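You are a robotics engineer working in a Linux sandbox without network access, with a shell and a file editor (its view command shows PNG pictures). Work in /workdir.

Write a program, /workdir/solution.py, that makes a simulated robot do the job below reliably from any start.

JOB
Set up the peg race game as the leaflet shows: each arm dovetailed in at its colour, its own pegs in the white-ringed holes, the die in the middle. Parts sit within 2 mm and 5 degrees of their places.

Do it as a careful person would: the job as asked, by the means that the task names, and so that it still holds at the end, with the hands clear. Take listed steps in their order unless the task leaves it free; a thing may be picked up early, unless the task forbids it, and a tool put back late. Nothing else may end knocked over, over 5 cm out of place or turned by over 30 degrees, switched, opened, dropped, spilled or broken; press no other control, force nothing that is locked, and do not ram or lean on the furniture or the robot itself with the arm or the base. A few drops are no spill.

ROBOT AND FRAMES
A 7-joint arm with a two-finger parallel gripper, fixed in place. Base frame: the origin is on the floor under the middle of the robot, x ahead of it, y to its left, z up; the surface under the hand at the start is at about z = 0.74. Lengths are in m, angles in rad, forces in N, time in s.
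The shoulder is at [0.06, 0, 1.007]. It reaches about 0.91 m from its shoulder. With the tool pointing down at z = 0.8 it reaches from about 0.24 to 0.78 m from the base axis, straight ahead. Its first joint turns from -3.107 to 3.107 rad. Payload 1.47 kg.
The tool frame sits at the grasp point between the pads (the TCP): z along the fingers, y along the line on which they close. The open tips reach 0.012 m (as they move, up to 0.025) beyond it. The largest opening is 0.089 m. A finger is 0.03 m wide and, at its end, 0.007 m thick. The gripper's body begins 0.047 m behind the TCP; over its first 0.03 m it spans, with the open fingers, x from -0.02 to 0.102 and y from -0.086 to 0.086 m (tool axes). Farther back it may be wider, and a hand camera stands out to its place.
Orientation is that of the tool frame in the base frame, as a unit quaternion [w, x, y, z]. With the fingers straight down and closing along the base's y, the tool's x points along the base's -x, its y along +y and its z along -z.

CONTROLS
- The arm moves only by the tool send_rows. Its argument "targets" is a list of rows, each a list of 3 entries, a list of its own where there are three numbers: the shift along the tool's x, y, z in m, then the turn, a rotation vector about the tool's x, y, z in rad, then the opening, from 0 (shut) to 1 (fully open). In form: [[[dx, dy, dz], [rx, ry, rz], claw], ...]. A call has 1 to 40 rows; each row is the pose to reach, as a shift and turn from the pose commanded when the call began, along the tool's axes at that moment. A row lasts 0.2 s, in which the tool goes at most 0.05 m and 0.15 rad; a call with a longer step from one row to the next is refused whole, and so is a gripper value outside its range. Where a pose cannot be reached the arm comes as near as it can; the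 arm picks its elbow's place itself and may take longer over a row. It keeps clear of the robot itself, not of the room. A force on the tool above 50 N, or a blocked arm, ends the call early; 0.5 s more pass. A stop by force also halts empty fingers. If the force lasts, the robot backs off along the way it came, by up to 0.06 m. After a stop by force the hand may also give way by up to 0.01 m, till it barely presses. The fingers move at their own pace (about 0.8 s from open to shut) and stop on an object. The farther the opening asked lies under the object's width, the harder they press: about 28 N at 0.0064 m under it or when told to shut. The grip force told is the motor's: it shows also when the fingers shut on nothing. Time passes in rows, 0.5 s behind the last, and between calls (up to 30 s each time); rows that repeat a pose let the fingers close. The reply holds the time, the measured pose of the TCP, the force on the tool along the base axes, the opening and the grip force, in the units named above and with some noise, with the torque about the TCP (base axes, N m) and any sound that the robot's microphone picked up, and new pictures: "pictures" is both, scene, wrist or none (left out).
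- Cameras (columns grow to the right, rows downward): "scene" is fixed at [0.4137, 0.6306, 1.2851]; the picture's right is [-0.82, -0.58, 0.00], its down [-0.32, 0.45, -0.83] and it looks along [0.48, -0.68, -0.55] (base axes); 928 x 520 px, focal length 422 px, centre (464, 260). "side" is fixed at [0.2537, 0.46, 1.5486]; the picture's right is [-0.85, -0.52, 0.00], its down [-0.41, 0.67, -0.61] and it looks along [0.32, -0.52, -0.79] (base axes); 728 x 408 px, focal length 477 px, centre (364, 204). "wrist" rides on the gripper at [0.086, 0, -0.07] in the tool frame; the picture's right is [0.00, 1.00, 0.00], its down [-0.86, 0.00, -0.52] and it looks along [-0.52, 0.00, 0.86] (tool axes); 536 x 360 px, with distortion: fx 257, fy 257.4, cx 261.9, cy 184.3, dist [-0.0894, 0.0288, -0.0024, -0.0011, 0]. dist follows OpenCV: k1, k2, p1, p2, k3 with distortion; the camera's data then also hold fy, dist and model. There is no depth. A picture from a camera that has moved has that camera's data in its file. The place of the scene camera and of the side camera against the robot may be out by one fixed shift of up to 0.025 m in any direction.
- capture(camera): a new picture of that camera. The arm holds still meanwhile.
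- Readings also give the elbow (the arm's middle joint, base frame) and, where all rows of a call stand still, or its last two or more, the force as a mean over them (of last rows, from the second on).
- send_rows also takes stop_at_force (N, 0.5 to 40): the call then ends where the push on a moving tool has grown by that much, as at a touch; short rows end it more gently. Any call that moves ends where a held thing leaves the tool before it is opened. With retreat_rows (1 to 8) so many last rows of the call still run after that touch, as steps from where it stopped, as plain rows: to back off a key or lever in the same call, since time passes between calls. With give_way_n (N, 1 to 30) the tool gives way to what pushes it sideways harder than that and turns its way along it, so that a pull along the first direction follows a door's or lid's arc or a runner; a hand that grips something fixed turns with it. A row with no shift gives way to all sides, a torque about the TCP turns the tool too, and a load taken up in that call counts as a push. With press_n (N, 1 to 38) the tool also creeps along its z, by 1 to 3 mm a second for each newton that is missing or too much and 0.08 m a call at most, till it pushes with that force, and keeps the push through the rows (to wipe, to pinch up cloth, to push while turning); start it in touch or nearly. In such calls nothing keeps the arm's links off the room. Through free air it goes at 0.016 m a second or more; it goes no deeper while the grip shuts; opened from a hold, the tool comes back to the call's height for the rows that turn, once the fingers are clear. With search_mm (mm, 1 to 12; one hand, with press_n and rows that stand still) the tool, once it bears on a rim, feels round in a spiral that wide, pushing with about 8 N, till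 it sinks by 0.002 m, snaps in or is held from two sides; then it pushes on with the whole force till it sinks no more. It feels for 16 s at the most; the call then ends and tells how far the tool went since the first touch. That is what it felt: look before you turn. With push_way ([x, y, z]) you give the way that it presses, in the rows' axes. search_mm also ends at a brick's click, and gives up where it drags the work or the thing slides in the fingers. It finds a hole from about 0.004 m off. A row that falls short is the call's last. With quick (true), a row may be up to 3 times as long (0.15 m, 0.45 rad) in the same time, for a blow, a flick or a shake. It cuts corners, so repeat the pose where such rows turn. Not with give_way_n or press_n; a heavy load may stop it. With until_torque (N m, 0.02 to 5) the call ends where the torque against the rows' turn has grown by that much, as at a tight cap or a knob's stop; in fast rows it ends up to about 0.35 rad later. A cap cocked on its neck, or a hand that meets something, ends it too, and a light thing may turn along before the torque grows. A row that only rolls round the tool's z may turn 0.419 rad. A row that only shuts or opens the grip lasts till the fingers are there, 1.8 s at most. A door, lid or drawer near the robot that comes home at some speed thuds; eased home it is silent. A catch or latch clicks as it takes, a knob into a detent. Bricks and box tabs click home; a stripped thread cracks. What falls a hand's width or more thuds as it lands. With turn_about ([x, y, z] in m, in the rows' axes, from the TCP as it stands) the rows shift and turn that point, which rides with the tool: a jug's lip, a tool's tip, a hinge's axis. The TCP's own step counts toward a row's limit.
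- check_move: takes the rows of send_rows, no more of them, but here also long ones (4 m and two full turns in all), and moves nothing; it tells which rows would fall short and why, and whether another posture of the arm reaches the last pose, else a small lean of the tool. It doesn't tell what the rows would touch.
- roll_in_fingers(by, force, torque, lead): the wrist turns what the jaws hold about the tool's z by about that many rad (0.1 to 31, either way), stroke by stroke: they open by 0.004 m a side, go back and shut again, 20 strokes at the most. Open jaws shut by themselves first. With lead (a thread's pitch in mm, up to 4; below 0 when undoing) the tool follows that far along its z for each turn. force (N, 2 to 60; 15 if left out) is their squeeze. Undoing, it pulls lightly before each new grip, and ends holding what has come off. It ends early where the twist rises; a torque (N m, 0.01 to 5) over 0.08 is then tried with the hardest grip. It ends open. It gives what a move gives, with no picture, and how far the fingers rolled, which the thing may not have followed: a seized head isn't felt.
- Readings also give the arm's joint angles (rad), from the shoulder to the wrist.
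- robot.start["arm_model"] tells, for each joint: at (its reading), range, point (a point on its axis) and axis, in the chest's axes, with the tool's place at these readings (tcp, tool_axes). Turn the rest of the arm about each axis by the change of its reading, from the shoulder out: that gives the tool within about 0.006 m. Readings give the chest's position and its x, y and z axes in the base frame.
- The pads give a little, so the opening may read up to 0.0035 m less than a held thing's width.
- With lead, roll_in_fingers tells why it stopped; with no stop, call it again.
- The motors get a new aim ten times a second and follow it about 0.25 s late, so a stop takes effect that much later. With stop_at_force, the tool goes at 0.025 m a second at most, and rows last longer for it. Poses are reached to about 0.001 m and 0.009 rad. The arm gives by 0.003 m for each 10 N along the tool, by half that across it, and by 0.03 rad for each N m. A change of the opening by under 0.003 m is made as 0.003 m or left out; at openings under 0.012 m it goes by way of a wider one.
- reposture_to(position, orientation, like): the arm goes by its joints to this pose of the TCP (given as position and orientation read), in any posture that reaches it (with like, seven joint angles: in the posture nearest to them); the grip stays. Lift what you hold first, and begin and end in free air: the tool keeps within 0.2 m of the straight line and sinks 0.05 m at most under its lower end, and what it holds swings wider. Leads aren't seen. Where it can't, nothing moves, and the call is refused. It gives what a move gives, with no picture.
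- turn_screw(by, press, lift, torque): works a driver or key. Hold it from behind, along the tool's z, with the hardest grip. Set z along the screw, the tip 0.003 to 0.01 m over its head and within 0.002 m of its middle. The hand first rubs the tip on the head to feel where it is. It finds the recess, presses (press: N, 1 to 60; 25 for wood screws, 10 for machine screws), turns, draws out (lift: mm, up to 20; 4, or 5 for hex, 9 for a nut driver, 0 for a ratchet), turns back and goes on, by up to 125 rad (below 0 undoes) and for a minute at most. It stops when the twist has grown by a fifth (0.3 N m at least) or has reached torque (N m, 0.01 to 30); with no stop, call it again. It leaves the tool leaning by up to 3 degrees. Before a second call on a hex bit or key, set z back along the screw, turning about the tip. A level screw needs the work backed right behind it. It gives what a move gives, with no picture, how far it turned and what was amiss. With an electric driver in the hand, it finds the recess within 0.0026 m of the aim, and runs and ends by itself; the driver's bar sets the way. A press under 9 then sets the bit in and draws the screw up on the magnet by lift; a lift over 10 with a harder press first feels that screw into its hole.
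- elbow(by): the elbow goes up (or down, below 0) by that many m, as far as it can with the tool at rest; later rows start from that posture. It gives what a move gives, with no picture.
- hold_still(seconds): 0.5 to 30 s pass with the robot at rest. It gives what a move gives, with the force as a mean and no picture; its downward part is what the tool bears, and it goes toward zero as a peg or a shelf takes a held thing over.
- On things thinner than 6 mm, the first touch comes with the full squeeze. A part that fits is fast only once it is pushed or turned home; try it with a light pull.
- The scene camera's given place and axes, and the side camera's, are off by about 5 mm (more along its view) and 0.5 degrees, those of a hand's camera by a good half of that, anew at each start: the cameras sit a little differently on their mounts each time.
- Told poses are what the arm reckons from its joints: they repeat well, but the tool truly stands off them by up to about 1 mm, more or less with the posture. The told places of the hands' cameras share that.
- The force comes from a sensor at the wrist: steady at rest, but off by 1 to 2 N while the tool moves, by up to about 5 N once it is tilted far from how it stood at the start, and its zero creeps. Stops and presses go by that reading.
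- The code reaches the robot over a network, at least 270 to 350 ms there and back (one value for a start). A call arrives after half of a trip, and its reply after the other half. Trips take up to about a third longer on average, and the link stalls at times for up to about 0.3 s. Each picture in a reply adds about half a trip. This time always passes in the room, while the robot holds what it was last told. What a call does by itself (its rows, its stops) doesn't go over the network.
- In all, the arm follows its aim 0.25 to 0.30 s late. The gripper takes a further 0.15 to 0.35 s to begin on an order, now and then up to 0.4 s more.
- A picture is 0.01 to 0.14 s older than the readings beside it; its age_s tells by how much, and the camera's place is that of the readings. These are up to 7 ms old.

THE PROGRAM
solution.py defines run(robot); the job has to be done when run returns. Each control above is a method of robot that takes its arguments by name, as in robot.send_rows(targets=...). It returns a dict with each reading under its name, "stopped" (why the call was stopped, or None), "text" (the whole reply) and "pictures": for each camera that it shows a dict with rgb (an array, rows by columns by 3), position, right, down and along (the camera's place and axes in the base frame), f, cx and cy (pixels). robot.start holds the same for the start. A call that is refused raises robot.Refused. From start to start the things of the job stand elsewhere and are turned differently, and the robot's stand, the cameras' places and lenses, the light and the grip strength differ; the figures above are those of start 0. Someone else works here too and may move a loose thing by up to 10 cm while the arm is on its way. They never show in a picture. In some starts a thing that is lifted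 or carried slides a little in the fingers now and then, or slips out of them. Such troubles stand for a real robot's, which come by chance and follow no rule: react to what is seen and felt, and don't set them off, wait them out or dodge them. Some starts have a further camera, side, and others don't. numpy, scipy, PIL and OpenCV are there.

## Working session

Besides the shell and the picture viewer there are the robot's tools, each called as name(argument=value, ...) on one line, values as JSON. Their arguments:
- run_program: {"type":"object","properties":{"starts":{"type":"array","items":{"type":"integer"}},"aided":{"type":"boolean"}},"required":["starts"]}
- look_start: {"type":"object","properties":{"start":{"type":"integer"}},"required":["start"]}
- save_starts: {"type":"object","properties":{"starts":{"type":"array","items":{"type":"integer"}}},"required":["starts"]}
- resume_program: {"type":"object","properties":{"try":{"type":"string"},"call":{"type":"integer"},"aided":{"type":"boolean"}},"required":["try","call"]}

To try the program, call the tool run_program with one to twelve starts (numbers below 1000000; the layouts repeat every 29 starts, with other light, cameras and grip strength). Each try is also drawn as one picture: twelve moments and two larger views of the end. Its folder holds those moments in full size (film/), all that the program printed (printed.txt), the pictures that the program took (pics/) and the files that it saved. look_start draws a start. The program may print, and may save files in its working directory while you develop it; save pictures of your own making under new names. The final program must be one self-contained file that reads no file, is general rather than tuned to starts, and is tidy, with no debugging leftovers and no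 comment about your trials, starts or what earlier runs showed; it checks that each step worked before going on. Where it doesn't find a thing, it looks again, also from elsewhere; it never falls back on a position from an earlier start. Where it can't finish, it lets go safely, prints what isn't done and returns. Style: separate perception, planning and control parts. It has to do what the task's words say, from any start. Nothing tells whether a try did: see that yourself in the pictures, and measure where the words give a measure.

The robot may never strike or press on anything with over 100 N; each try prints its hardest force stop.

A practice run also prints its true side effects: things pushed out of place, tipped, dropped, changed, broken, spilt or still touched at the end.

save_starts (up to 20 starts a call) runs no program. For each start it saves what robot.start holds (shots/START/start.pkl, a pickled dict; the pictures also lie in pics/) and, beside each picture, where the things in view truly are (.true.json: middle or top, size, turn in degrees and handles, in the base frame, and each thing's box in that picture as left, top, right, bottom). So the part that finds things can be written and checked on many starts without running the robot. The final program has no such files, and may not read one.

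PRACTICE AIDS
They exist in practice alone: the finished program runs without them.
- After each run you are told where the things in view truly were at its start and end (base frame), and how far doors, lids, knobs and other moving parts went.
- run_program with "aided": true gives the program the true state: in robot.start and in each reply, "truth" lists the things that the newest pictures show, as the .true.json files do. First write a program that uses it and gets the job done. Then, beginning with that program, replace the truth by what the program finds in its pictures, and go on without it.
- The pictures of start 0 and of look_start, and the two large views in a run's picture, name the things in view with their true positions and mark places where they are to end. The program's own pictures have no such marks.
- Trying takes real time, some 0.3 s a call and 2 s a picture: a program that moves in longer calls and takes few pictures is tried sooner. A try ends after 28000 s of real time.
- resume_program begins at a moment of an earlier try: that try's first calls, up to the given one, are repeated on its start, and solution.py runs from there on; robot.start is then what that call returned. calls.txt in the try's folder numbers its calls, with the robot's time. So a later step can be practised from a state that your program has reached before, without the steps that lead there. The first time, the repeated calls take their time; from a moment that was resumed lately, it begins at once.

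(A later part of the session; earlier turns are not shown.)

```bash
cd /workdir && cat src/30_find.py src/35_scene.py
```

```text
# =============================================================================
# Perception: finding the parts in a set of pictures
# =============================================================================

PAINTS = tuple(LABEL.values())
ANY = (OTHER, BARE, WOOD, BROWN, WHITE, DARK) + PAINTS


def other_than(*labels):
    return tuple(label for label in ANY if label not in labels)


def border(xs, ys, step, z=0.0):
    return outline([(xs[0], ys[0], z), (xs[1], ys[0], z), (xs[1], ys[1], z), (xs[0], ys[1], z)], step)


def pattern(kind, colour=None):
    """Groups of model points, each with the labels that they should show and its weight."""
    if kind == "arm":
        paint = LABEL[colour]
        body = np.vstack([grid((0.004, 0.024, 0.044, 0.064), (-0.022, -0.008, 0.008, 0.022)),
                          grid((0.084,), (-0.003, 0.003))])
        rings = np.vstack([circle(0.0066, 6, HOLES[k]) for k in RINGED])
        return [(body, (paint,), 3), (grid((-0.005, -0.011), (-0.008, 0, 0.008)), (WOOD, OTHER, BARE), 1),
                (rings, (WHITE, OTHER), 1),
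                (border((-0.006, ARM_LENGTH + 0.007), (-0.033, 0.033), 0.016), other_than(paint), 2)]
    if kind == "hub":
        mark = np.array([[0.016, 0, 0], [0.024, 0.007, 0], [0.024, -0.007, 0], [0.022, 0, 0]])
        lobe = np.array([[0.024, 0.024, 0], [0.040, 0.040, 0], [0.040, 0.022, 0], [0.022, 0.040, 0]])
        return ([(mark @ socket(c).R.T, (LABEL[c],), 1) for c in COLOURS]
                + [(np.vstack([lobe @ socket(c).R.T for c in COLOURS]), (BROWN, DARK, OTHER), 2)])
    if kind == "block":
        x, y = BLOCK_HALF
        return [(border((0.003 - x, x - 0.003), (0.003 - y, y - 0.003), 0.012), (WOOD, LABEL["yellow"]), 2),
                (grid(np.linspace(-0.036, 0.036, 3), (-0.008, 0.008)), (WOOD, LABEL["yellow"]), 1),
                (BLOCK_HOLES, other_than(WOOD, BARE), 1.5),
                (border((-x - 0.004, x + 0.004), (-y - 0.004, y + 0.004), 0.012), other_than(WOOD), 1.5)]
    across = np.linspace(-LEAFLET_HALF + 0.008, LEAFLET_HALF - 0.008, 11)
    slope = np.array([LEAFLET_LEAN / LEAFLET_HEIGHT, 0, 1])
    face = np.vstack([grid((0,), across) + h * slope for h in (0.006, 0.03, 0.08)])
    edges = np.vstack([grid((0,), across[[0, -1]]) + h * slope for h in (0.006, 0.02, 0.04, 0.07, 0.1)])
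    beside = grid((0.0, 0.02), [s * (LEAFLET_HALF + d) for s in (-1, 1) for d in (0.008, 0.03)])
    return [(face, (WHITE,) + PAINTS, 2), (edges, (WHITE, OTHER), 1),
            (grid((-0.005, -0.025), across), (BARE, WOOD), 2), (beside, (BARE, WOOD), 1)]


def likeness(groups, places, yaws, views):
    """How well the pictures show the pattern at each of the places and yaws, from 0 to 1."""
    c, s = np.cos(yaws)[:, None], np.sin(yaws)[:, None]
    total = 0
    for points, labels, weight in groups:
        x, y, z = points.T
        placed = places[:, None] + np.stack([c * x - s * y, s * x + c * y, 0 * c + z], -1)
        found = np.concatenate([view.labels_at(placed) for view in views], 1)
        total += weight * np.isin(found, labels).sum(1) / np.maximum((found != HIDDEN).sum(1), 0.7 * len(points))
    return total / sum(weight for _, _, weight in groups)


def search(kind, colour, guesses, step, turn_step, views):
    """The likeliest of the guesses (rows of x, y, z, yaw), bettered on ever finer grids."""
    groups = pattern(kind, colour)
    for _ in range(4):
        scores = likeness(groups, guesses[:, :3], guesses[:, 3], views)
        best = guesses[scores.argmax()]
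        step, turn_step = step / 2, turn_step / 2
        around = grid(*[(0, -1, 1, -2, 2)] * 3) * (step, step, turn_step)
        guesses = best + np.insert(around, 2, 0, 1)
    return Thing(kind, Frame.flat(*best), colour, float(scores.max()))


def seeing(views, point):
    """The views that have a point near and in sight."""
    return [view for view in views if np.linalg.norm(view.pose.p - point) < 0.62
            and view.sees(point + grid((-0.02, 0, 0.02), (-0.02, 0, 0.02))) > 0.3]


def patches(views, labels, least, most, z):
    """Middles of the patches with these labels whose area, laid at a height, is within bounds."""
    spots = []
    for view in views:
        mask = cv2.morphologyEx(np.isin(view.labels, labels).astype(np.uint8), cv2.MORPH_CLOSE, disc(1))
        for area, pixel, _ in blobs(mask, 20):
            spot = view.on_plane(pixel, z)
            if least < area / view.scale(spot) ** 2 < most and view.sees(spot) and np.hypot(*spot[:2]) < 1.0:
                spots.append(spot)
    return spots


def distinct(items, place, apart):
    """Drops each item that lies near an earlier one."""
    kept = []
    for item in items:
        if all(np.linalg.norm((place(item) - place(other))[:2]) > apart for other in kept):
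            kept.append(item)
    return kept


def find_flat(kind, colour, spots, views):
    """Hubs, arms or blocks about the spots, the likeliest first."""
    found = []
    for spot in distinct(spots, lambda p: p, 0.012):
        near = seeing(views, spot)
        if near:
            guesses = np.insert(grid(span(-0.016, 0.016, 0.008), span(-0.016, 0.016, 0.008),
                                     np.arange(28) * np.pi / 14), 2, 0, 1) + (*spot, 0)
            if kind == "arm":
                guesses[:, :2] -= ARM_LENGTH / 2 * np.c_[np.cos(guesses[:, 3]), np.sin(guesses[:, 3])]
            found.append(search(kind, colour, guesses, 0.008, np.pi / 14, near))
    found = sorted((thing for thing in found if thing.score > 0.68), key=lambda thing: -thing.score)
    return distinct(found, lambda thing: thing.middle, 0.04)


def find_fitting(kind, colour, spots, views):
    """The likeliest hub or arm whose edges bear it out."""
    for thing in find_flat(kind, colour, spots, views):
        fits = [fit(thing, [view], FLAT, (0.0035, 0.0035, 0.002, 0.0015)) for view in seeing(views, thing.middle)]
        best = max(fits, key=lambda result: result.count * result.share ** 2, default=None)
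        if best and best.count >= 50 and best.share > 0.75:
            return replace(thing, pose=level(replace(thing, pose=best.pose), best.matches[0].view, views))
    return None


def level(thing, view, views):
    """Pose of a hub or arm in all the views: flat on the table unless it clearly rests on something."""
    near = seeing(views, thing.middle)
    flat = fit(thing, near, FLAT)
    if flat.share < 0.7 and len(near) > 1 and view.camera.calibrated:
        ray = view.pose.p - thing.middle
        lifted = [replace(thing, pose=thing.pose.moved(np.r_[ray * rise / ray[2], 0, 0, 0]))
                  for rise in (0.003, 0.007, 0.011, 0.015, 0.019)]
        free = max((fit(guess, near, FREE, (0.0035, 0.0035, 0.002, 0.001)) for guess in lifted),
                   key=lambda result: result.count)
        if free.count > 1.4 * flat.count and free.pose(HULLS[thing.kind])[:, 2].max() > TOP + 0.005:
            return free.pose
    return flat.pose if flat.share > 0.5 else thing.pose


def find_hub(views):
    marks = [patches(views, (paint,), 1e-4, 8e-4, TOP) for paint in PAINTS]
    spots = [(a + b) / 2 for first, second in ((0, 2), (1, 3)) for a in marks[first] for b in marks[second]
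             if 0.03 < np.linalg.norm(a - b) < 0.055]
    return find_fitting("hub", None, spots, views)


def find_arm(colour, views, hub):
    """With its rings covered by pegs an arm looks much the same either way round; at its socket the way is known."""
    arm = find_fitting("arm", colour, patches(views, (LABEL[colour],), 0.002, 0.009, TOP), views)
    if arm and hub:
        joined = replace(arm, pose=hub.pose @ socket(colour))
        if np.linalg.norm(joined.middle - arm.middle) < 0.004:
            arm.pose = fit(joined, seeing(views, joined.middle), FLAT).pose
    return arm


def find_blocks(views):
    return find_flat("block", None, patches(views, (WOOD,), 0.003, 0.013, TOP), views)


def find_leaflet(views):
    bearings = [heading(view.pose.p) for view in views]
    polar = grid(span(0.64, 0.92, 0.028), span(min(bearings), max(bearings), 0.05), span(-0.48, 0.48, 0.12))
    radius, bearing, skew = polar.T
    guesses = np.c_[radius * np.cos(bearing), radius * np.sin(bearing), 0 * radius + TABLE, bearing + skew]
    far = [view for view in views if np.hypot(*view.pose.p[:2]) > 0.53]
    leaflet = search("leaflet", None, guesses, 0.034, 0.12, far) if far else None
    return leaflet if leaflet and leaflet.score > 0.7 else None


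def overlap(view, thing, points, labels, ignored):
    """Intersection over union of a small body's outline with the pixels of its labels about it."""
    pixels = view.project(thing.pose(points))
    pad = 0.006 * view.scale(thing.middle)
    low = np.maximum(np.floor(pixels.min(0) - pad), 0).astype(int)
    high = np.minimum(np.ceil(pixels.max(0) + pad) + 1, (view.width, view.height)).astype(int)
    if (high - low).min() < 3:
        return 0, 0
    window = np.s_[low[1]:high[1], low[0]:high[0]]
    body = np.zeros((high - low)[::-1], np.uint8)
    cv2.fillConvexPoly(body, cv2.convexHull(np.round((pixels - low) * 16).astype(np.int32)), 1, shift=4)
    usable = cv2.dilate(body, disc(int(pad))).astype(bool) & ~ignored[window]
    body, shown = body.astype(bool) & usable, np.isin(view.labels[window], labels) & usable
    return int((body & shown).sum()), int((body | shown).sum())


class Spotter:
    """Finds pegs and the die, given the flat things that they may stand on or be seen against."""

    def __init__(self, views, flats, known=()):
        self.views, self.flats, self.known = views, flats, known
        self.masks = {}

    def ignored(self, view, colour):
        """Pixels that would show this colour (None: white) with no small part there."""
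        if (view, colour) not in self.masks:
            hulls = [thing.hull for thing in self.known]
            for flat in self.flats:
                if flat.kind == "arm" and colour is None:
                    hulls += [flat.pose(circle(RING_RADIUS, 8, HOLES[k])) for k in RINGED]
                elif flat.kind == "arm" and flat.colour == colour:
                    hulls.append(flat.pose(HULLS["arm"][:8]))
                elif flat.kind == "hub" and colour:
                    mark = np.array([[r, s * MARK_FLARE * r, 0] for r in (MARK_NEAR, MARK_FAR) for s in (-1, 1)])
                    hulls.append(flat.pose(mark @ socket(colour).R.T))
            self.masks[view, colour] = view.hidden | view.cover(hulls, 2)
        return self.masks[view, colour]

    def floor(self, point):
        """The flat thing under a point, if any."""
        for flat in self.flats:
            q, hull = flat.pose.local(point)[:2], HULLS[flat.kind][:, :2]
            if (q > hull.min(0)).all() and (q < hull.max(0)).all():
                return flat
        return None

    def score(self, thing):
        """Mean overlap in the views that show enough of the part; a lone view counts for less."""
        points = HEAD_POINTS[::2] if thing.kind == "peg" else HULLS["die"]
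        labels = (LABEL[thing.colour],) if thing.kind == "peg" else (WHITE,)
        shares = []
        for view in self.views:
            if np.linalg.norm(view.pose.p - thing.middle) < 0.62 and view.sees(thing.hull) > 0.6:
                both, either = overlap(view, thing, points, labels, self.ignored(view, thing.colour))
                if either > 0.6e-4 * view.scale(thing.middle) ** 2:
                    shares.append(both / either)
        return sum(shares) / (len(shares) + 0.2 * (len(self.views) > 1) + 1e-9)

    def sightings(self, colour, least, most):
        """Views and pixels of the patches of a colour that have about a part's size."""
        for view in self.views:
            mask = (view.labels == LABEL.get(colour, WHITE)) & ~self.ignored(view, colour)
            for area, pixel, _ in blobs(cv2.morphologyEx(mask.astype(np.uint8), cv2.MORPH_CLOSE, disc(1)), 15):
                spot = view.on_plane(pixel, TABLE + 0.02)
                if least < area / view.scale(spot) ** 2 < most and 0.17 < np.hypot(*spot[:2]) < 1.0:
                    yield view, pixel

    def refine(self, thing, freedoms, reaches=(0.004, 0.003, 0.002, 0.001)):
        result = fit(thing, seeing(self.views, thing.middle), freedoms, reaches)
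        fitted = replace(thing, pose=result.pose)
        fitted.score, thing.score = self.score(fitted), self.score(thing)
        return fitted if fitted.score > thing.score - 0.08 else thing

    def stem_shown(self, peg):
        """A lying peg's stem is lighter than the shade on either side of it."""
        points = peg.pose(grid((0,), (-0.006, 0, 0.006), (0.003, 0.005, 0.007, 0.009))).reshape(3, -1, 3)
        ridges = []
        for view in self.views:
            if view.sees(points) == 1:
                left, middle, right = view.read(view.light, view.project(points), 0).mean(1)
                ridges.append(middle - (left + right + max(left, right)) / 3)
        return np.mean(ridges) if ridges else 0.0

    def peg_at(self, view, pixel, colour):
        """The likeliest way for a peg to stand or lie that puts its head on a pixel."""
        head = view.on_plane(pixel, TABLE + HEAD_MIDDLE[2])
        under = self.floor(head)
        if under:
            head = view.on_plane(pixel, TOP - STEM_LENGTH + HEAD_MIDDLE[2])
        standing = self.refine(Thing("peg", Frame(head - HEAD_MIDDLE), colour), SLIDE)
        lying = []
        for floor in (TABLE, TOP)[:1 + bool(under)]:
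            head = view.on_plane(pixel, floor + HEAD_RADIUS)
            lying += [Thing("peg", lying_peg(head, k * np.pi / 4, floor), colour) for k in range(4)]
        best = max(lying, key=self.score)
        if self.score(best) < standing.score - 0.3:
            return standing
        direction, floor = heading(best.pose.R[:, 2]), best.middle[2] - HEAD_RADIUS + 0.0002
        ways = [self.refine(Thing("peg", lying_peg(best.middle, direction + k * np.pi, floor), colour), FLAT)
                for k in (0, 1)]
        best = max(ways, key=lambda peg: peg.score + self.stem_shown(peg))
        return best if best.score > standing.score + 0.15 * (floor > TOP - 0.001) else standing

    def pegs(self, colour):
        found = []
        for view, pixel in self.sightings(colour, 0.7e-4, 9e-4):
            if not any(peg.score > 0.7 and np.linalg.norm(view.project(peg.middle) - pixel)
                       < 0.006 * view.scale(peg.middle) for peg in found):
                found.append(self.peg_at(view, pixel, colour))
        found = sorted((peg for peg in found if peg.score > 0.5), key=lambda peg: -peg.score)
        return distinct(found, lambda peg: peg.middle, 0.013)

    def die(self):
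        found = []
        for view, pixel in self.sightings(None, 1.5e-4, 12e-4):
            floor = TOP if self.floor(view.on_plane(pixel, TOP + DIE_HALF)) else TABLE
            x, y, _ = view.on_plane(pixel, floor + DIE_HALF)
            guesses = [Thing("die", Frame.flat(x, y, floor + 2 * DIE_HALF, k * np.pi / 8)) for k in range(4)]
            best = max(guesses, key=self.score)
            if self.score(best) > 0.3:
                found.append(self.refine(best, FLAT))
        best = max(found, key=lambda die: die.score, default=None)
        return best if best and best.score > 0.5 else None


# =============================================================================
# Perception: the whole table
# =============================================================================

CELL = 0.0025
MAP_ORIGIN, MAP_SHAPE = np.array([-0.35, -1.05]), (560, 840)
CLUTTER_HEIGHT = 0.05               # taken for whatever is neither bare table nor a known thing


def cells(points):
    index = np.clip(np.round((points[..., :2] - MAP_ORIGIN) / CELL).astype(int), 0, np.array(MAP_SHAPE) - 1)
    return index[..., 0], index[..., 1]


@lru_cache
def map_points():
    xs, ys = (MAP_ORIGIN[k] + CELL * np.arange(MAP_SHAPE[k]) for k in (0, 1))
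    return grid(xs, ys, (TABLE,)).reshape(*MAP_SHAPE, 3)


def footprint(hull, margin=0.0):
    mask = np.zeros(MAP_SHAPE, np.uint8)
    corners = np.round((hull[:, 1::-1] - MAP_ORIGIN[::-1]) / CELL * 16).astype(np.int32)
    cv2.fillConvexPoly(mask, cv2.convexHull(corners), 1, shift=4)
    return (cv2.dilate(mask, disc(round(margin / CELL))) if margin else mask).astype(bool)


def distance_from(mask):
    return cv2.distanceTransform((~mask).astype(np.uint8), cv2.DIST_L2, 5) * CELL


def opened(mask, radius):
    return cv2.morphologyEx(mask.astype(np.uint8), cv2.MORPH_OPEN, disc(radius)).astype(bool)


def seen_table(views, things):
    """Where some picture shows bare table, the table in shade, or something that is none of the known things."""
    bare, shaded, covered = np.zeros((3, *MAP_SHAPE), bool)
    for view in views:
        (x0, x1), (y0, y1) = cells(view.pose.p + np.array([[-0.5] * 3, [0.5] * 3]))
        window = np.s_[x0:x1, y0:y1]
        labels = view.labels_at(map_points()[window])
        known = view.read(view.cover([thing.hull for thing in things], 5), view.project(map_points()[window]), True)
        bare[window] |= np.isin(labels, (BARE, WOOD))
        shaded[window] |= labels == OTHER
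        covered[window] |= (labels != HIDDEN) & ~known
    return opened(bare, 1), shaded, covered


def peg_in_hole(arm, index, views):
    """The peg of an arm's colour that stands in one of its ringed holes, at the height at which it shows."""
    hole = arm.pose(circle(0.0015, 6, HOLES[index]))
    near = [view for view in views if np.linalg.norm(view.pose.p - hole[0]) < 0.5 and view.sees(hole) == 1]
    found = np.concatenate([view.labels_at(hole) for view in near] or [[HIDDEN]])
    ring = np.concatenate([view.labels_at(arm.pose(circle(0.0066, 16, HOLES[index]))) for view in near] or [[HIDDEN]])
    if np.mean(found == LABEL[arm.colour]) + np.mean(ring == LABEL[arm.colour]) < 0.75:
        return None
    return Thing("peg", arm.pose @ ringed_place(index), arm.colour, 1.0, True)


class Scene:
    """The things on the table, and the table's bare and cluttered parts, from one round of pictures."""

    def __init__(self, views, leaflet=None):
        for view in views:
            view.screen_by(None)
        self.leaflet = find_leaflet(views) or leaflet
        for view in views:
            view.screen_by(self.leaflet)
        self.hub = find_hub(views)
        self.arms = {colour: arm for colour in COLOURS if (arm := find_arm(colour, views, self.hub))}
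        self.blocks = [block for block in find_blocks(views) if block.score > 0.75
                       and not (self.leaflet and self.leaflet.pose.local(block.middle)[0] > 0.12)]
        self.pegs = [peg for arm in self.arms.values() for index in RINGED
                     if (peg := peg_in_hole(arm, index, views))]
        spotter = Spotter(views, self.flats, list(self.pegs))
        for colour in COLOURS:
            self.pegs += spotter.pegs(colour)[:2 - sum(peg.colour == colour for peg in self.pegs)]
        self.die = die_in_pocket(self.hub, views) or spotter.die()
        for arm in self.arms.values():
            arm.home = self.is_home(arm)
        if self.leaflet:
            self._fit_leaflet()
        self._map(views)

    def _fit_leaflet(self):
        """The shade at its foot makes the leaflet look nearer than it is; a part that lies against it shows that."""
        points = self.leaflet.pose.local(np.vstack([np.zeros((1, 3))] + [thing.hull for thing in self.things]))
        depths = points[np.abs(points[:, 1]) < LEAFLET_HALF - 0.01] @ (1, 0, -LEAFLET_LEAN / LEAFLET_HEIGHT)
        self.leaflet.pose = self.leaflet.pose @ Frame((depths[depths < 0.015].max(initial=0.0), 0, 0))

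    def _map(self, views):
        bare, shaded, covered = seen_table(views, self.things)
        within_reach = np.hypot(*map_points()[..., :2].transpose(2, 0, 1)) < 1.05
        _, _, largest = max(blobs(bare & within_reach, 1), key=lambda blob: blob[0], default=(0, 0, within_reach))
        self.table = footprint(map_points()[largest][::7])
        self.inside = distance_from(~self.table)
        doubtful = ~bare & (self.inside > 0.01)
        for thing in self.things + [self.leaflet] * bool(self.leaflet):
            doubtful &= ~footprint(thing.hull, 0.015)
        self.doubtful = opened(doubtful, 2)
        clutter = opened(doubtful & covered & ~shaded, 2)
        self.fixed_heights = np.where(clutter, TABLE + CLUTTER_HEIGHT, TABLE).astype(np.float32)
        if self.leaflet:
            behind = self.leaflet.pose.local(map_points())[..., 0]
            face = TABLE + np.clip(behind / LEAFLET_LEAN, 0, 1) * LEAFLET_HEIGHT
            self.fixed_heights = np.where(footprint(self.leaflet.hull, 0.005), face, self.fixed_heights)
            self.fixed_heights = np.where(behind > WALL_BEHIND, 2.0, self.fixed_heights).astype(np.float32)

    @property
    def flats(self):
        return [self.hub] * bool(self.hub) + list(self.arms.values()) + self.blocks

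    @property
    def things(self):
        return self.flats + self.pegs + [self.die] * bool(self.die)

    @property
    def bearing(self):
        """Heading of the middle of the job."""
        return heading(sum((thing.middle for thing in self.things), np.zeros(3)))

    def heights(self, without=()):
        """Map of how high things stand."""
        heights = self.fixed_heights.copy()
        for thing in self.things:
            if thing not in without:
                hull = thing.hull
                for part in ((hull[:8], hull[8:]) if thing.kind == "arm" else (hull,)):
                    mask = footprint(part)
                    heights[mask] = np.maximum(heights[mask], part[:, 2].max())
        return heights

    def clearance(self, without=()):
        """Map of how far the nearest thing is."""
        return distance_from(self.doubtful | (self.heights(without) > TABLE + 0.001))

    def receiver(self, thing):
        """The part that a thing goes into."""
        return self.arms.get(thing.colour) if thing.kind == "peg" else self.hub

    def places(self, thing):
        """The poses in the game that are open to a thing."""
        receiver = self.receiver(thing)
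        if receiver is None:
            return []
        if thing.kind == "arm":
            return [receiver.pose @ socket(thing.colour)]
        if thing.kind == "die":
            return [receiver.pose @ Frame.flat(0, 0, 2 * DIE_HALF - POCKET_DEPTH, k * np.pi / 2) for k in range(4)]
        holes = [receiver.pose @ ringed_place(index) for index in RINGED]
        return [hole for hole in holes
                if all(peg is thing or np.linalg.norm((peg.pose.p - hole.p)[:2]) > 0.006 for peg in self.pegs)]

    def place_of(self, thing):
        """A name for the place in the game that a part is in."""
        return thing.name, thing.kind == "peg" and bool(self.receiver(thing).pose.local(thing.pose.p)[1] > 0)

    def is_home(self, arm):
        """An arm that is level with the hub and this near its place can only be in the dovetail."""
        return any(off < 0.005 and turned < 0.1 for off, turned in map(arm.pose.gap, self.places(arm)))

    def in_the_way(self, thing):
        """The loose parts that lie on a thing's places, or close beside them."""
        taken = [footprint(place(HULLS[thing.kind]), 0.012) for place in self.places(thing)]
        return [other for kind in ("arm", "peg", "die") for other in self.loose(kind)
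                if other is not thing and any((footprint(other.hull) & mask).any() for mask in taken)]

    def update(self, thing, pose):
        """Takes a new pose for a thing; what is joined to it goes along."""
        joined = [other for other in self.things if other.home or other is self.hub]
        change = pose @ thing.pose.inverse
        for other in (joined if thing in joined else [thing]):
            other.pose = change @ other.pose

    def missing(self):
        names = ["hub"] * (self.hub is None) + [f"{c} arm" for c in COLOURS if c not in self.arms]
        names += [f"{c} peg" for c in COLOURS for _ in range(2 - sum(peg.colour == c for peg in self.pegs))]
        return names + ["die"] * (self.die is None)

    def loose(self, kind):
        return [thing for thing in self.things if thing.kind == kind and not thing.home]

    def undone(self):
        return ([f"{name} not found" for name in self.missing()]
                + [f"{thing.name} not in its place" for kind in ("arm", "peg", "die") for thing in self.loose(kind)])

    def strangers(self, view, about):
        """Tells whether a picture shows a painted part near a point that the scene does not account for."""
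        heights = cv2.dilate(self.heights(), disc(3))
        rows, columns = np.nonzero(np.isin(view.labels, PAINTS)[::3, ::3])
        if not len(rows):
            return False
        pixels = 3.0 * np.c_[columns, rows]
        ground = view.on_plane(pixels, TABLE)
        odd = (np.linalg.norm(ground - about, axis=1) < 0.12) & (self.inside[cells(ground)] > 0.015)
        for z in span(TABLE + 0.002, TABLE + 0.05, 0.008):
            odd &= heights[cells(view.pose.p + (ground - view.pose.p) * (view.pose.p[2] - z) / (view.pose.p[2] - TABLE))] < z
        return 9 * odd.sum() / view.scale(about) ** 2 > 1.2e-4


def die_in_pocket(hub, views):
    """The die, if its white top shows over the hub's pocket."""
    if hub is None:
        return None
    die = Thing("die", hub.pose @ Frame((0, 0, 2 * DIE_HALF - POCKET_DEPTH)), home=True)
    top = die.pose(grid(*[span(-0.007, 0.007, 0.002)] * 2))
    shares = [view.share(top, WHITE)[0] for view in seeing(views, die.middle) if view.sees(top) > 0.7]
    die.score = np.median(shares) if shares else 0.0
    return die if die.score > 0.4 else None
```

```bash
cd /workdir && cat src/37_close.py src/40_plan.py
```

```text
# =============================================================================
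# Perception: close looks
# =============================================================================

def resting(thing, view):
    """Fit of a hub or arm: flat on the table, unless it clearly is propped up on something."""
    flat = fit(replace(thing, pose=Frame.flat(*thing.pose.p[:2], TOP, thing.pose.yaw)), [view], FLAT)
    if flat.count >= 45 and flat.share > 0.85:
        return flat
    free = fit(thing, [view], FREE, (0.0035, 0.003, 0.002, 0.001))
    propped = free.pose(HULLS[thing.kind])[:, 2].max() > TOP + 0.004
    return free if propped and free.count > 1.2 * flat.count else flat


def best_fitting(thing, fits):
    best = max(fits, key=lambda result: result.count * result.share, default=None)
    return replace(thing, pose=best.pose, score=best.share) if best and best.count >= 45 and best.share > 0.7 else None


def refind(thing, view, scene):
    """A thing as a close picture shows it, if it is within a centimetre or so of where it was."""
    if thing.kind in ("hub", "arm"):
        steps = span(-0.012, 0.012, 0.004)
        guesses = np.insert(grid(steps, steps, span(-0.16, 0.16, 0.08)), 2, 0, 1) + (*thing.pose.p, thing.pose.yaw)
        coarse = search(thing.kind, thing.colour, guesses, 0.004, 0.08, [view])
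        return best_fitting(thing, [resting(guess, view) for guess in (thing, coarse) if coarse.score > 0.6])
    others = [other for other in scene.pegs if other.home and other is not thing]
    spotter = Spotter([view], scene.flats, others)
    if thing.kind == "die":
        guesses = [replace(thing, pose=thing.pose.moved(np.r_[x, y, 0, 0, 0, yaw]))
                   for x, y, yaw in grid((0, -0.003, 0.003), (0, -0.003, 0.003), (0, -0.2, 0.2))]
        found = spotter.refine(max(guesses, key=spotter.score), FLAT, (0.003, 0.002, 0.001, 0.0007))
    elif thing.lying:
        found = min((peg for peg in spotter.pegs(thing.colour) if peg.lying), default=None,
                    key=lambda peg: np.linalg.norm(peg.middle - thing.middle))
        if found and found.pose.R[:, 2] @ thing.pose.R[:, 2] < 0.7:
            return None
    else:
        guesses = [replace(thing, pose=thing.pose.moved(np.r_[shift, 0, 0, 0]))
                   for shift in grid((0, -0.004, 0.004), (0, -0.004, 0.004))]
        found = spotter.refine(max(guesses, key=spotter.score), SLIDE, (0.003, 0.002, 0.001, 0.0007))
    return found if found and found.score > 0.6 and np.linalg.norm(found.middle - thing.middle) < 0.015 else None


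def still_there(thing, view, scene):
    """Glare and the fingers may hide a thing's marks: it has gone only if it shows elsewhere, or the table does."""
    seen = refind(thing, view, scene)
    if seen:
        return np.linalg.norm(seen.middle - thing.middle) < 0.004
    top = thing.hull[thing.hull[:, 2] > thing.middle[2] - 0.001]
    return view.share(0.75 * top + 0.25 * thing.middle, BARE)[0] < 0.35


def nearest_peg(peg, views, scene):
    """The nearest peg of its colour, standing or lying, that close pictures show and that is not a known other."""
    others = [other for other in scene.pegs if other is not peg]
    found = [seen for seen in Spotter(views, scene.flats, [other for other in others if other.home]).pegs(peg.colour)
             if seen.score > 0.62 and np.linalg.norm(seen.middle - peg.middle) < 0.12
             and all(np.linalg.norm((seen.middle - other.middle)[:2]) > 0.012 for other in others)]
    return min(found, key=lambda seen: np.linalg.norm(seen.middle - peg.middle), default=None)


def seated(thing, views, scene):
    """A part at its place in the game, marked as home if it is all the way in. None if it is not there."""
    if thing.kind == "arm":
        found = best_fitting(thing, [resting(thing, view) for view in views])
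        return found and replace(found, home=scene.is_home(found))
    if thing.kind == "die":
        return die_in_pocket(scene.hub, views)
    arm = scene.receiver(thing)
    index = min(RINGED, key=lambda k: np.linalg.norm(arm.pose(HOLES[k]) - thing.pose.p))
    return peg_in_hole(arm, index, views)


@dataclass(eq=False)
class Held(Thing):
    """A thing in the fingers. Its pose is in the tool frame."""
    origin: Thing = None

    @classmethod
    def of(cls, thing, tool):
        """Shutting fingers centre a thing between them and lay its sides along the pads."""
        pose = tool.inverse @ thing.pose
        pivot = pose(np.array([0, 0, 0.027]) if thing.kind == "peg" else thing.pose.local(tool.p) * (1, 0, 1)
                     if thing.kind == "arm" else np.zeros(3))
        if thing.kind == "peg":
            axis = pose.R[:, 2]
            twist = np.cross(axis, unit(axis * (1, 0, 1)))
        else:
            normal = pose.R[:, np.abs(pose.R[1]).argmax()]
            twist = np.cross(normal * np.sign(normal[1]), (0, 1, 0))
        centred = pivot * (1, thing.kind == "hub", 1)
        return cls(thing.kind, Frame(centred, turn(twist)) @ Frame(-pivot) @ pose, thing.colour, origin=thing)

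    def refit(self, view):
        """Follows an arm's slide between the pads, and leaves the held thing out of the picture."""
        if self.kind == "arm":
            poses = (view.tool @ self.pose.moved(np.r_[0, 0, slide, 0, 0, 0]) for slide in (0.0, 0.005, 0.009))
            result = max((fit(Thing("arm", pose, self.colour), [view], FREE, (0.0035, 0.003, 0.002, 0.001, 0.0007))
                          for pose in poses), key=lambda result: result.count)
            trace("held", self.name, (view.tool.inverse @ result.pose).p * 1000 - self.pose.p * 1000, np.degrees(result.pose.gap(view.tool @ self.pose)[1]), result.count, result.share)
            if result.count >= 40 and result.share > 0.7:
                self.pose = view.tool.inverse @ result.pose
        slack = 0.001 if self.kind == "arm" else 0.008
        view.hide(view.tool(np.vstack([self.hull + shift for shift in grid((-slack, slack), (0,), (0, slack))])))


# =============================================================================
# Planning
# =============================================================================

SHOULDER = np.array([0.06, 0.0, 1.007])
UPPER_ARM, FOREARM, FOREARM_KINK = 0.2977, 0.351, 0.2225
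WRIST_OFFSET, FLANGE_BEHIND = 0.076, 0.247
CRUISE = TABLE + 0.058              # for the lowest point of the hand and of what it carries
MOST_LEAN = 1.23                    # beyond this the wrist comes down on the table
RELEASE = 0.007                     # how much the fingers open to let go
CROWN = {"arm": (0.004, 0, 0), "peg": (0, 0, PEG_LENGTH), "die": (0, 0, 0)}
WIDTH = {"hub": HUB_HALF - SOCKET_NECK, "arm": 2 * ARM_HALF, "peg": 0.0146, "die": 2 * DIE_HALF}


def flange_of(stance):
    return stance.p - FLANGE_BEHIND * stance.R[:, 2]


def posture(stance):
    """With the elbow up: the span from shoulder to wrist, the wrist's bend down or aside, and its roll."""
    along, flange = stance.R[:, 2], flange_of(stance)
    offset, bend = toward(heading(flange - SHOULDER)), 1.0
    for _ in range(3):
        line = flange - WRIST_OFFSET * offset - SHOULDER
        reach, out = np.linalg.norm(line), toward(heading(line))
        sag = np.arccos(np.clip((reach ** 2 + FOREARM ** 2 - UPPER_ARM ** 2) / (2 * reach * FOREARM), -1, 1))
        pitch = np.arcsin(line[2] / reach) - sag - FOREARM_KINK
        forearm = out * np.cos(pitch) + UP * np.sin(pitch)
        offset = unit(forearm - along * (forearm @ along))
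        if bend > 0:
            bend = along @ (out * np.sin(pitch) - UP * np.cos(pitch)) + 0.45 * abs(along @ np.cross(UP, out))
    roll = np.arctan2(offset @ stance.R[:, 1], offset @ stance.R[:, 0])
    return reach, bend, stance.winding + wrap(roll - stance.winding)


def strain(stance):
    """How awkward a stance is for the arm: 0 when at ease, infinite when out of reach.

    A wrist that is stretched straight tends to flip over and then runs into its stops.
    """
    reach, bend, roll = posture(stance)
    if not 0.15 < reach < 0.646 or abs(roll) > 2.75 or bend < 0.1:
        return np.inf
    return (25 * max(0.0, reach - 0.57) + 15 * max(0.0, 0.25 - reach) + 5 * max(0.0, 0.35 - bend)
            + 0.1 * abs(roll) + 1.5 * max(0.0, abs(roll) - 2.0))


def eased(make, lean):
    """The stance made for this lean, or for as much of it as leaves the wrist well bent."""
    stances = [make(share * lean) for share in span(1, 0, 0.1)]
    return next((stance for stance in stances if posture(stance)[1] > 0.2), stances[-1])


def surface(boxes, step):
    parts = []
    for low, high in boxes:
        points = grid(*(span(a, b, step) for a, b in zip(low, high)))
        parts.append(points[(np.isclose(points, low) | np.isclose(points, high)).any(1)])
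    return np.vstack(parts)


@lru_cache
def hand_points(opening):
    return surface(finger_boxes(opening), 0.006), surface(body_boxes(opening), 0.014)


class Room:
    """Tells whether the hand fits in among the things."""

    def __init__(self, scene, without=()):
        heights = scene.heights(without)
        self.snug, self.roomy = cv2.dilate(heights, disc(1)), cv2.dilate(heights, disc(3))

    def fits(self, stance, opening, roomy=False):
        fingers, body = (stance.frame(points) for points in hand_points(round(opening, 3)))
        return bool((fingers[:, 2] > (self.roomy if roomy else self.snug)[cells(fingers)] + 0.001).all()
                    and (body[:, 2] > self.roomy[cells(body)] + (0.012 if roomy else 0.005)).all())

    def burden(self, stance, opening):
        """The strain of a stance, and more where it is a close fit."""
        cost = strain(stance)
        if cost < np.inf and not self.fits(stance, opening, roomy=True):
            cost += 1.2 if self.fits(stance, opening) else np.inf
        return cost


def lowest(stance, opening, carried=()):
    points = np.vstack([*hand_points(round(opening, 3)), *carried])
    return stance.p[2] + (points @ stance.R[2]).min()


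def cruising(stance, opening, carried=()):
    return stance.raised(max(0.0, CRUISE - lowest(stance, opening, carried)))


def arc(start, goal):
    """Stances on a way round the robot's base."""
    (r0, r1), (a0, a1) = zip(*[(np.hypot(*s.p[:2]), heading(s.p)) for s in (start, goal)])
    count = max(abs(a1 - a0) / 0.3, abs(r1 - r0) / 0.12, abs(goal.lean - start.lean) / 0.3,
                abs(goal.winding - start.winding) / 0.6, 1)
    stances = []
    for share in span(0, 1, 1 / count)[1:-1]:
        s = start.blend(goal, share)
        p = toward(a0 + share * (a1 - a0)) * (r0 + share * (r1 - r0)) + s.p[2] * UP
        stances.append(eased(partial(Stance, p, s.side), s.lean))
    return stances + [goal]


def route(room, start, goal, opening, carried=()):
    """Up, across and down to the goal, drawing in where the leaflet is in the way. None if there is no way."""
    def drawn_in(stance):
        return stance.shifted(-toward(heading(stance.p)) * max(0.0, np.hypot(*stance.p[:2]) - 0.58))

    first, last = cruising(start, opening, carried), cruising(goal, opening, carried)
    for stops in ((last,), (drawn_in(last), last), (drawn_in(first), last), (drawn_in(first), drawn_in(last), last)):
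        way = [first]
        for stop in stops:
            way += [cruising(stance, opening, carried) for stance in arc(way[-1], stop)]
        between = (a.blend(b, share) for a, b in zip(way, way[1:])
                   for share in span(0, 1, 0.025 / (0.025 + np.linalg.norm(b.p - a.p) + 0.1 * abs(b.side - a.side))))
        if all(room.fits(stance, opening) for stance in between):
            return way + [goal]
    return None


def facing(point, side, lean, carried=(), nearest=0.14):
    """A stance that shows a point in the clear half of the picture, from as near as is safe."""
    def make(lean):
        for distance in span(nearest, 0.3, 0.01):
            stance = stance_with(point, CAMERA_AT + distance * np.array([-0.2, 0.0, 0.98]), side, lean)
            if lowest(stance, 0.03, carried) >= CRUISE - 0.008:
                break
        return stance

    return eased(make, float(np.clip(lean, -0.1, 0.9)))


@lru_cache
def pad_point(width, lean, rise):
    """In the tool frame, the middle of the level line across a pad at a height over its lowest corner."""
    pad = grid(span(-FINGER_HALF, FINGER_HALF, 0.0005), (0,), finger_tip(width) - span(0, 0.035, 0.0005))
    height = pad @ Stance(UP, 0.0, lean).R[2]
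    return pad[np.abs(height - height.min() - rise) < 0.00026].mean(0)


@dataclass(eq=False)
class Grasp:
    """A way to hold a thing: the tool's pose in the thing's own frame, and how far the fingers open."""
    tool: Frame
    opening: float
    cost: float

    def stance(self, pose, side=None):
        return Stance.near(pose @ self.tool, side)


def grasps(thing):
    """All ways of holding a thing, with what speaks against each."""
    width, pose = WIDTH[thing.kind], thing.pose
    # Rows: point of the thing, its height over the fingers' lowest corner, side, lean, cost.
    if thing.kind == "hub":
        ways = [(socket(colour)((0.001, sign * (HUB_HALF + SOCKET_NECK) / 2, -0.007)), 0.007,
                 (pose @ socket(colour)).yaw + flip, 0.0, 0.0)
                for colour in COLOURS for sign in (1, -1) for flip in (0, np.pi)]
    elif thing.kind == "arm":
        ways = [((x, 0, -0.007), 0.008, pose.yaw + flip, lean, 3 * abs(lean) + 25 * abs(x - 0.034))
                for lean in (0.0, 0.25, -0.25, 0.5) for x in (0.034, 0.02, 0.047, 0.06, 0.072) for flip in (0, np.pi)]
    elif thing.kind == "die":
        ways = [((0, 0, -0.003), 0.0055, pose.yaw + k * np.pi / 2, lean, 2 * lean)
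                for lean in (0.0, 0.3, 0.55, 0.75) for k in range(4)]
    elif not thing.lying:
        ways = [((0, 0, 0.029), 0.013, heading(pose.p) + winding, lean, 2 * lean)
                for lean in (0.0, 0.15, 0.3, 0.55, 0.75, 0.95) for winding in span(-2.4, 2.4, 0.3)]
    else:
        ways = [((0, 0, along), 0.0055, heading(pose.R[:, 2]) + flip + skew, lean,
                 0.5 * abs(lean) + 4 * abs(skew) + 300 * abs(along - 0.023))
                for lean in (-0.5, -0.42, -0.2, 0.0, 0.3, 0.55, 0.8, 0.95, 1.12, 1.22) for flip in (0, np.pi)
                for along in (0.023, 0.019, 0.027, 0.016) for skew in (0.0, 0.5, -0.5) if not skew or 0 <= lean < 1]
    found = []
    for point, rise, side, lean, cost in ways:
        tool = pose.inverse @ stance_with(pose(point), pad_point(width, lean, rise), side, lean).frame
        skewed = thing.lying and abs(tool.R[2, 1]) > 0.2
        found += [Grasp(tool, width + room + 0.012 * skewed, cost + extra) for room, extra in ((0.013, 0), (0.007, 1))]
    return found


@dataclass(eq=False)
class Move:
    """One thing taken from where it is to a goal."""
    thing: Thing
    grasp: Grasp
    goal: Frame


def spins(pose):
    """A peg may stand at any turn about its own axis."""
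    return [pose @ Frame(R=turn_z(angle)) for angle in np.arange(16) * np.pi / 8]


def placings(scene, room, kind, tool, goals):
    """Costs of the goals to which a thing can be brought, given the tool's pose in its frame; the best first."""
    rated = []
    for goal in goals:
        stance = Stance.near(goal @ tool)
        if -0.6 < stance.lean < MOST_LEAN and abs((goal @ tool).R[2, 1]) < 0.1:
            overhang = max(0.0, 0.06 - scene.inside[cells(goal.p - 0.07 * toward(stance.side))])
            rated.append((room.burden(stance, WIDTH[kind] + RELEASE) + 25 * overhang, goal))
    return sorted((pair for pair in rated if pair[0] < np.inf), key=lambda pair: pair[0])


def moves(scene, thing, goals):
    """The moves that are within reach and free of knocks, the best first."""
    room = Room(scene, without=[thing])
    takes = [(grasp.cost + room.burden(grasp.stance(thing.pose), grasp.opening), grasp) for grasp in grasps(thing)]
    options = []
    for cost, grasp in sorted((take for take in takes if take[0] < np.inf), key=lambda take: take[0]):
        options += [(cost + more, Move(thing, grasp, goal))
                    for more, goal in placings(scene, room, thing.kind, grasp.tool, goals)[:2]]
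        if len(options) >= 40:
            break
    return [move for _, move in sorted(options, key=lambda option: option[0])]


def pressing(scene, thing):
    """The easiest stance in which one shut finger's end rests on a part's top. None if there is no room."""
    room, point = Room(scene, without=[thing]), thing.pose(CROWN[thing.kind])
    stances = [stance_with(point, (0, 0.0035, finger_tip(0.0)), heading(point) + winding, 0.0)
               for winding in span(-2.4, 2.4, 0.3)]
    return min((stance for stance in stances if room.fits(stance.raised(0.002), 0.0)), key=strain, default=None)


def arm_area(colour):
    """Points under an arm in its place, and under the fingers that put it there, in the hub's frame."""
    body = grid(span(0.004, ARM_LENGTH, 0.012), span(-ARM_HALF, ARM_HALF, 0.013))
    fingers = grid((0.014, 0.03, 0.046), (-0.041, 0.041))
    return socket(colour)(body), socket(colour)(fingers)


def site_ratings(scene, places, yaws):
    """How well the game could be built with the hub at each place and yaw: below 0 where it can't."""
    game = [thing for thing in scene.things if thing.home or thing is scene.hub]
    free = scene.clearance(without=game)
    hub = grid(span(-HUB_HALF, HUB_HALF, 0.015), span(-HUB_HALF, HUB_HALF, 0.015))
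    bodies, fingers = (np.vstack(parts) for parts in zip(*map(arm_area, COLOURS)))
    c, s = np.cos(yaws)[:, None], np.sin(yaws)[:, None]

    def placed(points):
        x, y = points[:, 0], points[:, 1]
        return places[:, None, :2] + np.stack([c * x - s * y, s * x + c * y], -1)

    solid = placed(np.vstack([hub, bodies]))
    clearance = np.minimum(free[cells(solid)].min(1), free[cells(placed(fingers))].min(1) + 0.004)
    edge = scene.inside[cells(solid)].min(1)
    radius = np.linalg.norm(solid - SHOULDER[:2], axis=-1)
    possible = (clearance > 0.01) & (edge > 0.012) & (radius.min(1) > 0.19) & (radius.max(1) < 0.68)
    rating = (np.minimum(clearance, 0.06) + 0.7 * np.minimum(edge, 0.06) + 0.6 * np.minimum(radius.min(1), 0.28)
              - 0.3 * np.maximum(radius.max(1), 0.52) - 0.02 * np.abs(np.arctan2(places[:, 1], places[:, 0]) - scene.bearing))
    return np.where(possible, 1 + rating, -1)


def best_site(scene):
    polar = grid(span(0.3, 0.66, 0.012), scene.bearing + span(-1.1, 1.1, 0.03), np.arange(9) * np.pi / 18)
    places = np.c_[polar[:, 0] * np.cos(polar[:, 1]), polar[:, 0] * np.sin(polar[:, 1]), 0 * polar[:, 0] + TOP]
    ratings = site_ratings(scene, places, polar[:, 2])
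    best = ratings.argmax()
    return Frame.flat(*places[best], polar[best, 2]) if ratings[best] > 0 else None


def free_spots(scene, thing):
    """Points of the bare table, in easy reach and clear of the game, at which to put a thing down."""
    free = np.minimum(scene.clearance(without=[thing]), scene.inside - 0.04)
    if scene.hub and thing is not scene.hub:
        free = np.minimum(free, np.linalg.norm((map_points() - scene.hub.middle)[..., :2], axis=-1) - 0.14)
    radius = np.linalg.norm(map_points()[..., :2], axis=-1)
    rating = (np.minimum(free, 0.11) - 0.3 * np.abs(radius - 0.5)
              - 0.06 * np.linalg.norm(map_points() - thing.middle, axis=-1))
    rating[(free < (0.065 if thing.kind in ("hub", "arm") else 0.03)) | (radius < 0.3) | (radius > 0.68)] = -np.inf
    spots = []
    while len(spots) < 3 and rating.max() > -np.inf:
        spots.append(map_points()[np.unravel_index(rating.argmax(), MAP_SHAPE)])
        rating[np.linalg.norm(map_points() - spots[-1], axis=-1) < 0.07] = -np.inf
    return spots


def table_poses(scene, thing, lying=False):
    """Poses for a thing on free spots."""
    spots = free_spots(scene, thing)
    if lying:
        return [lying_peg(spot, heading(spot) + angle) for spot in spots for angle in (1.3, -1.3, 0.9, -0.9, 1.8, -1.8)]
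    if thing.kind == "peg":
        return [pose for spot in spots for pose in spins(Frame(spot))]
    foot = thing.pose.local(thing.middle) * (1, 1, 0) + UP * HULLS[thing.kind][:, 2].min()
    return [Frame.flat(*spot, yaw) @ Frame(-foot) for spot in spots for yaw in np.arange(8) * np.pi / 4]
```

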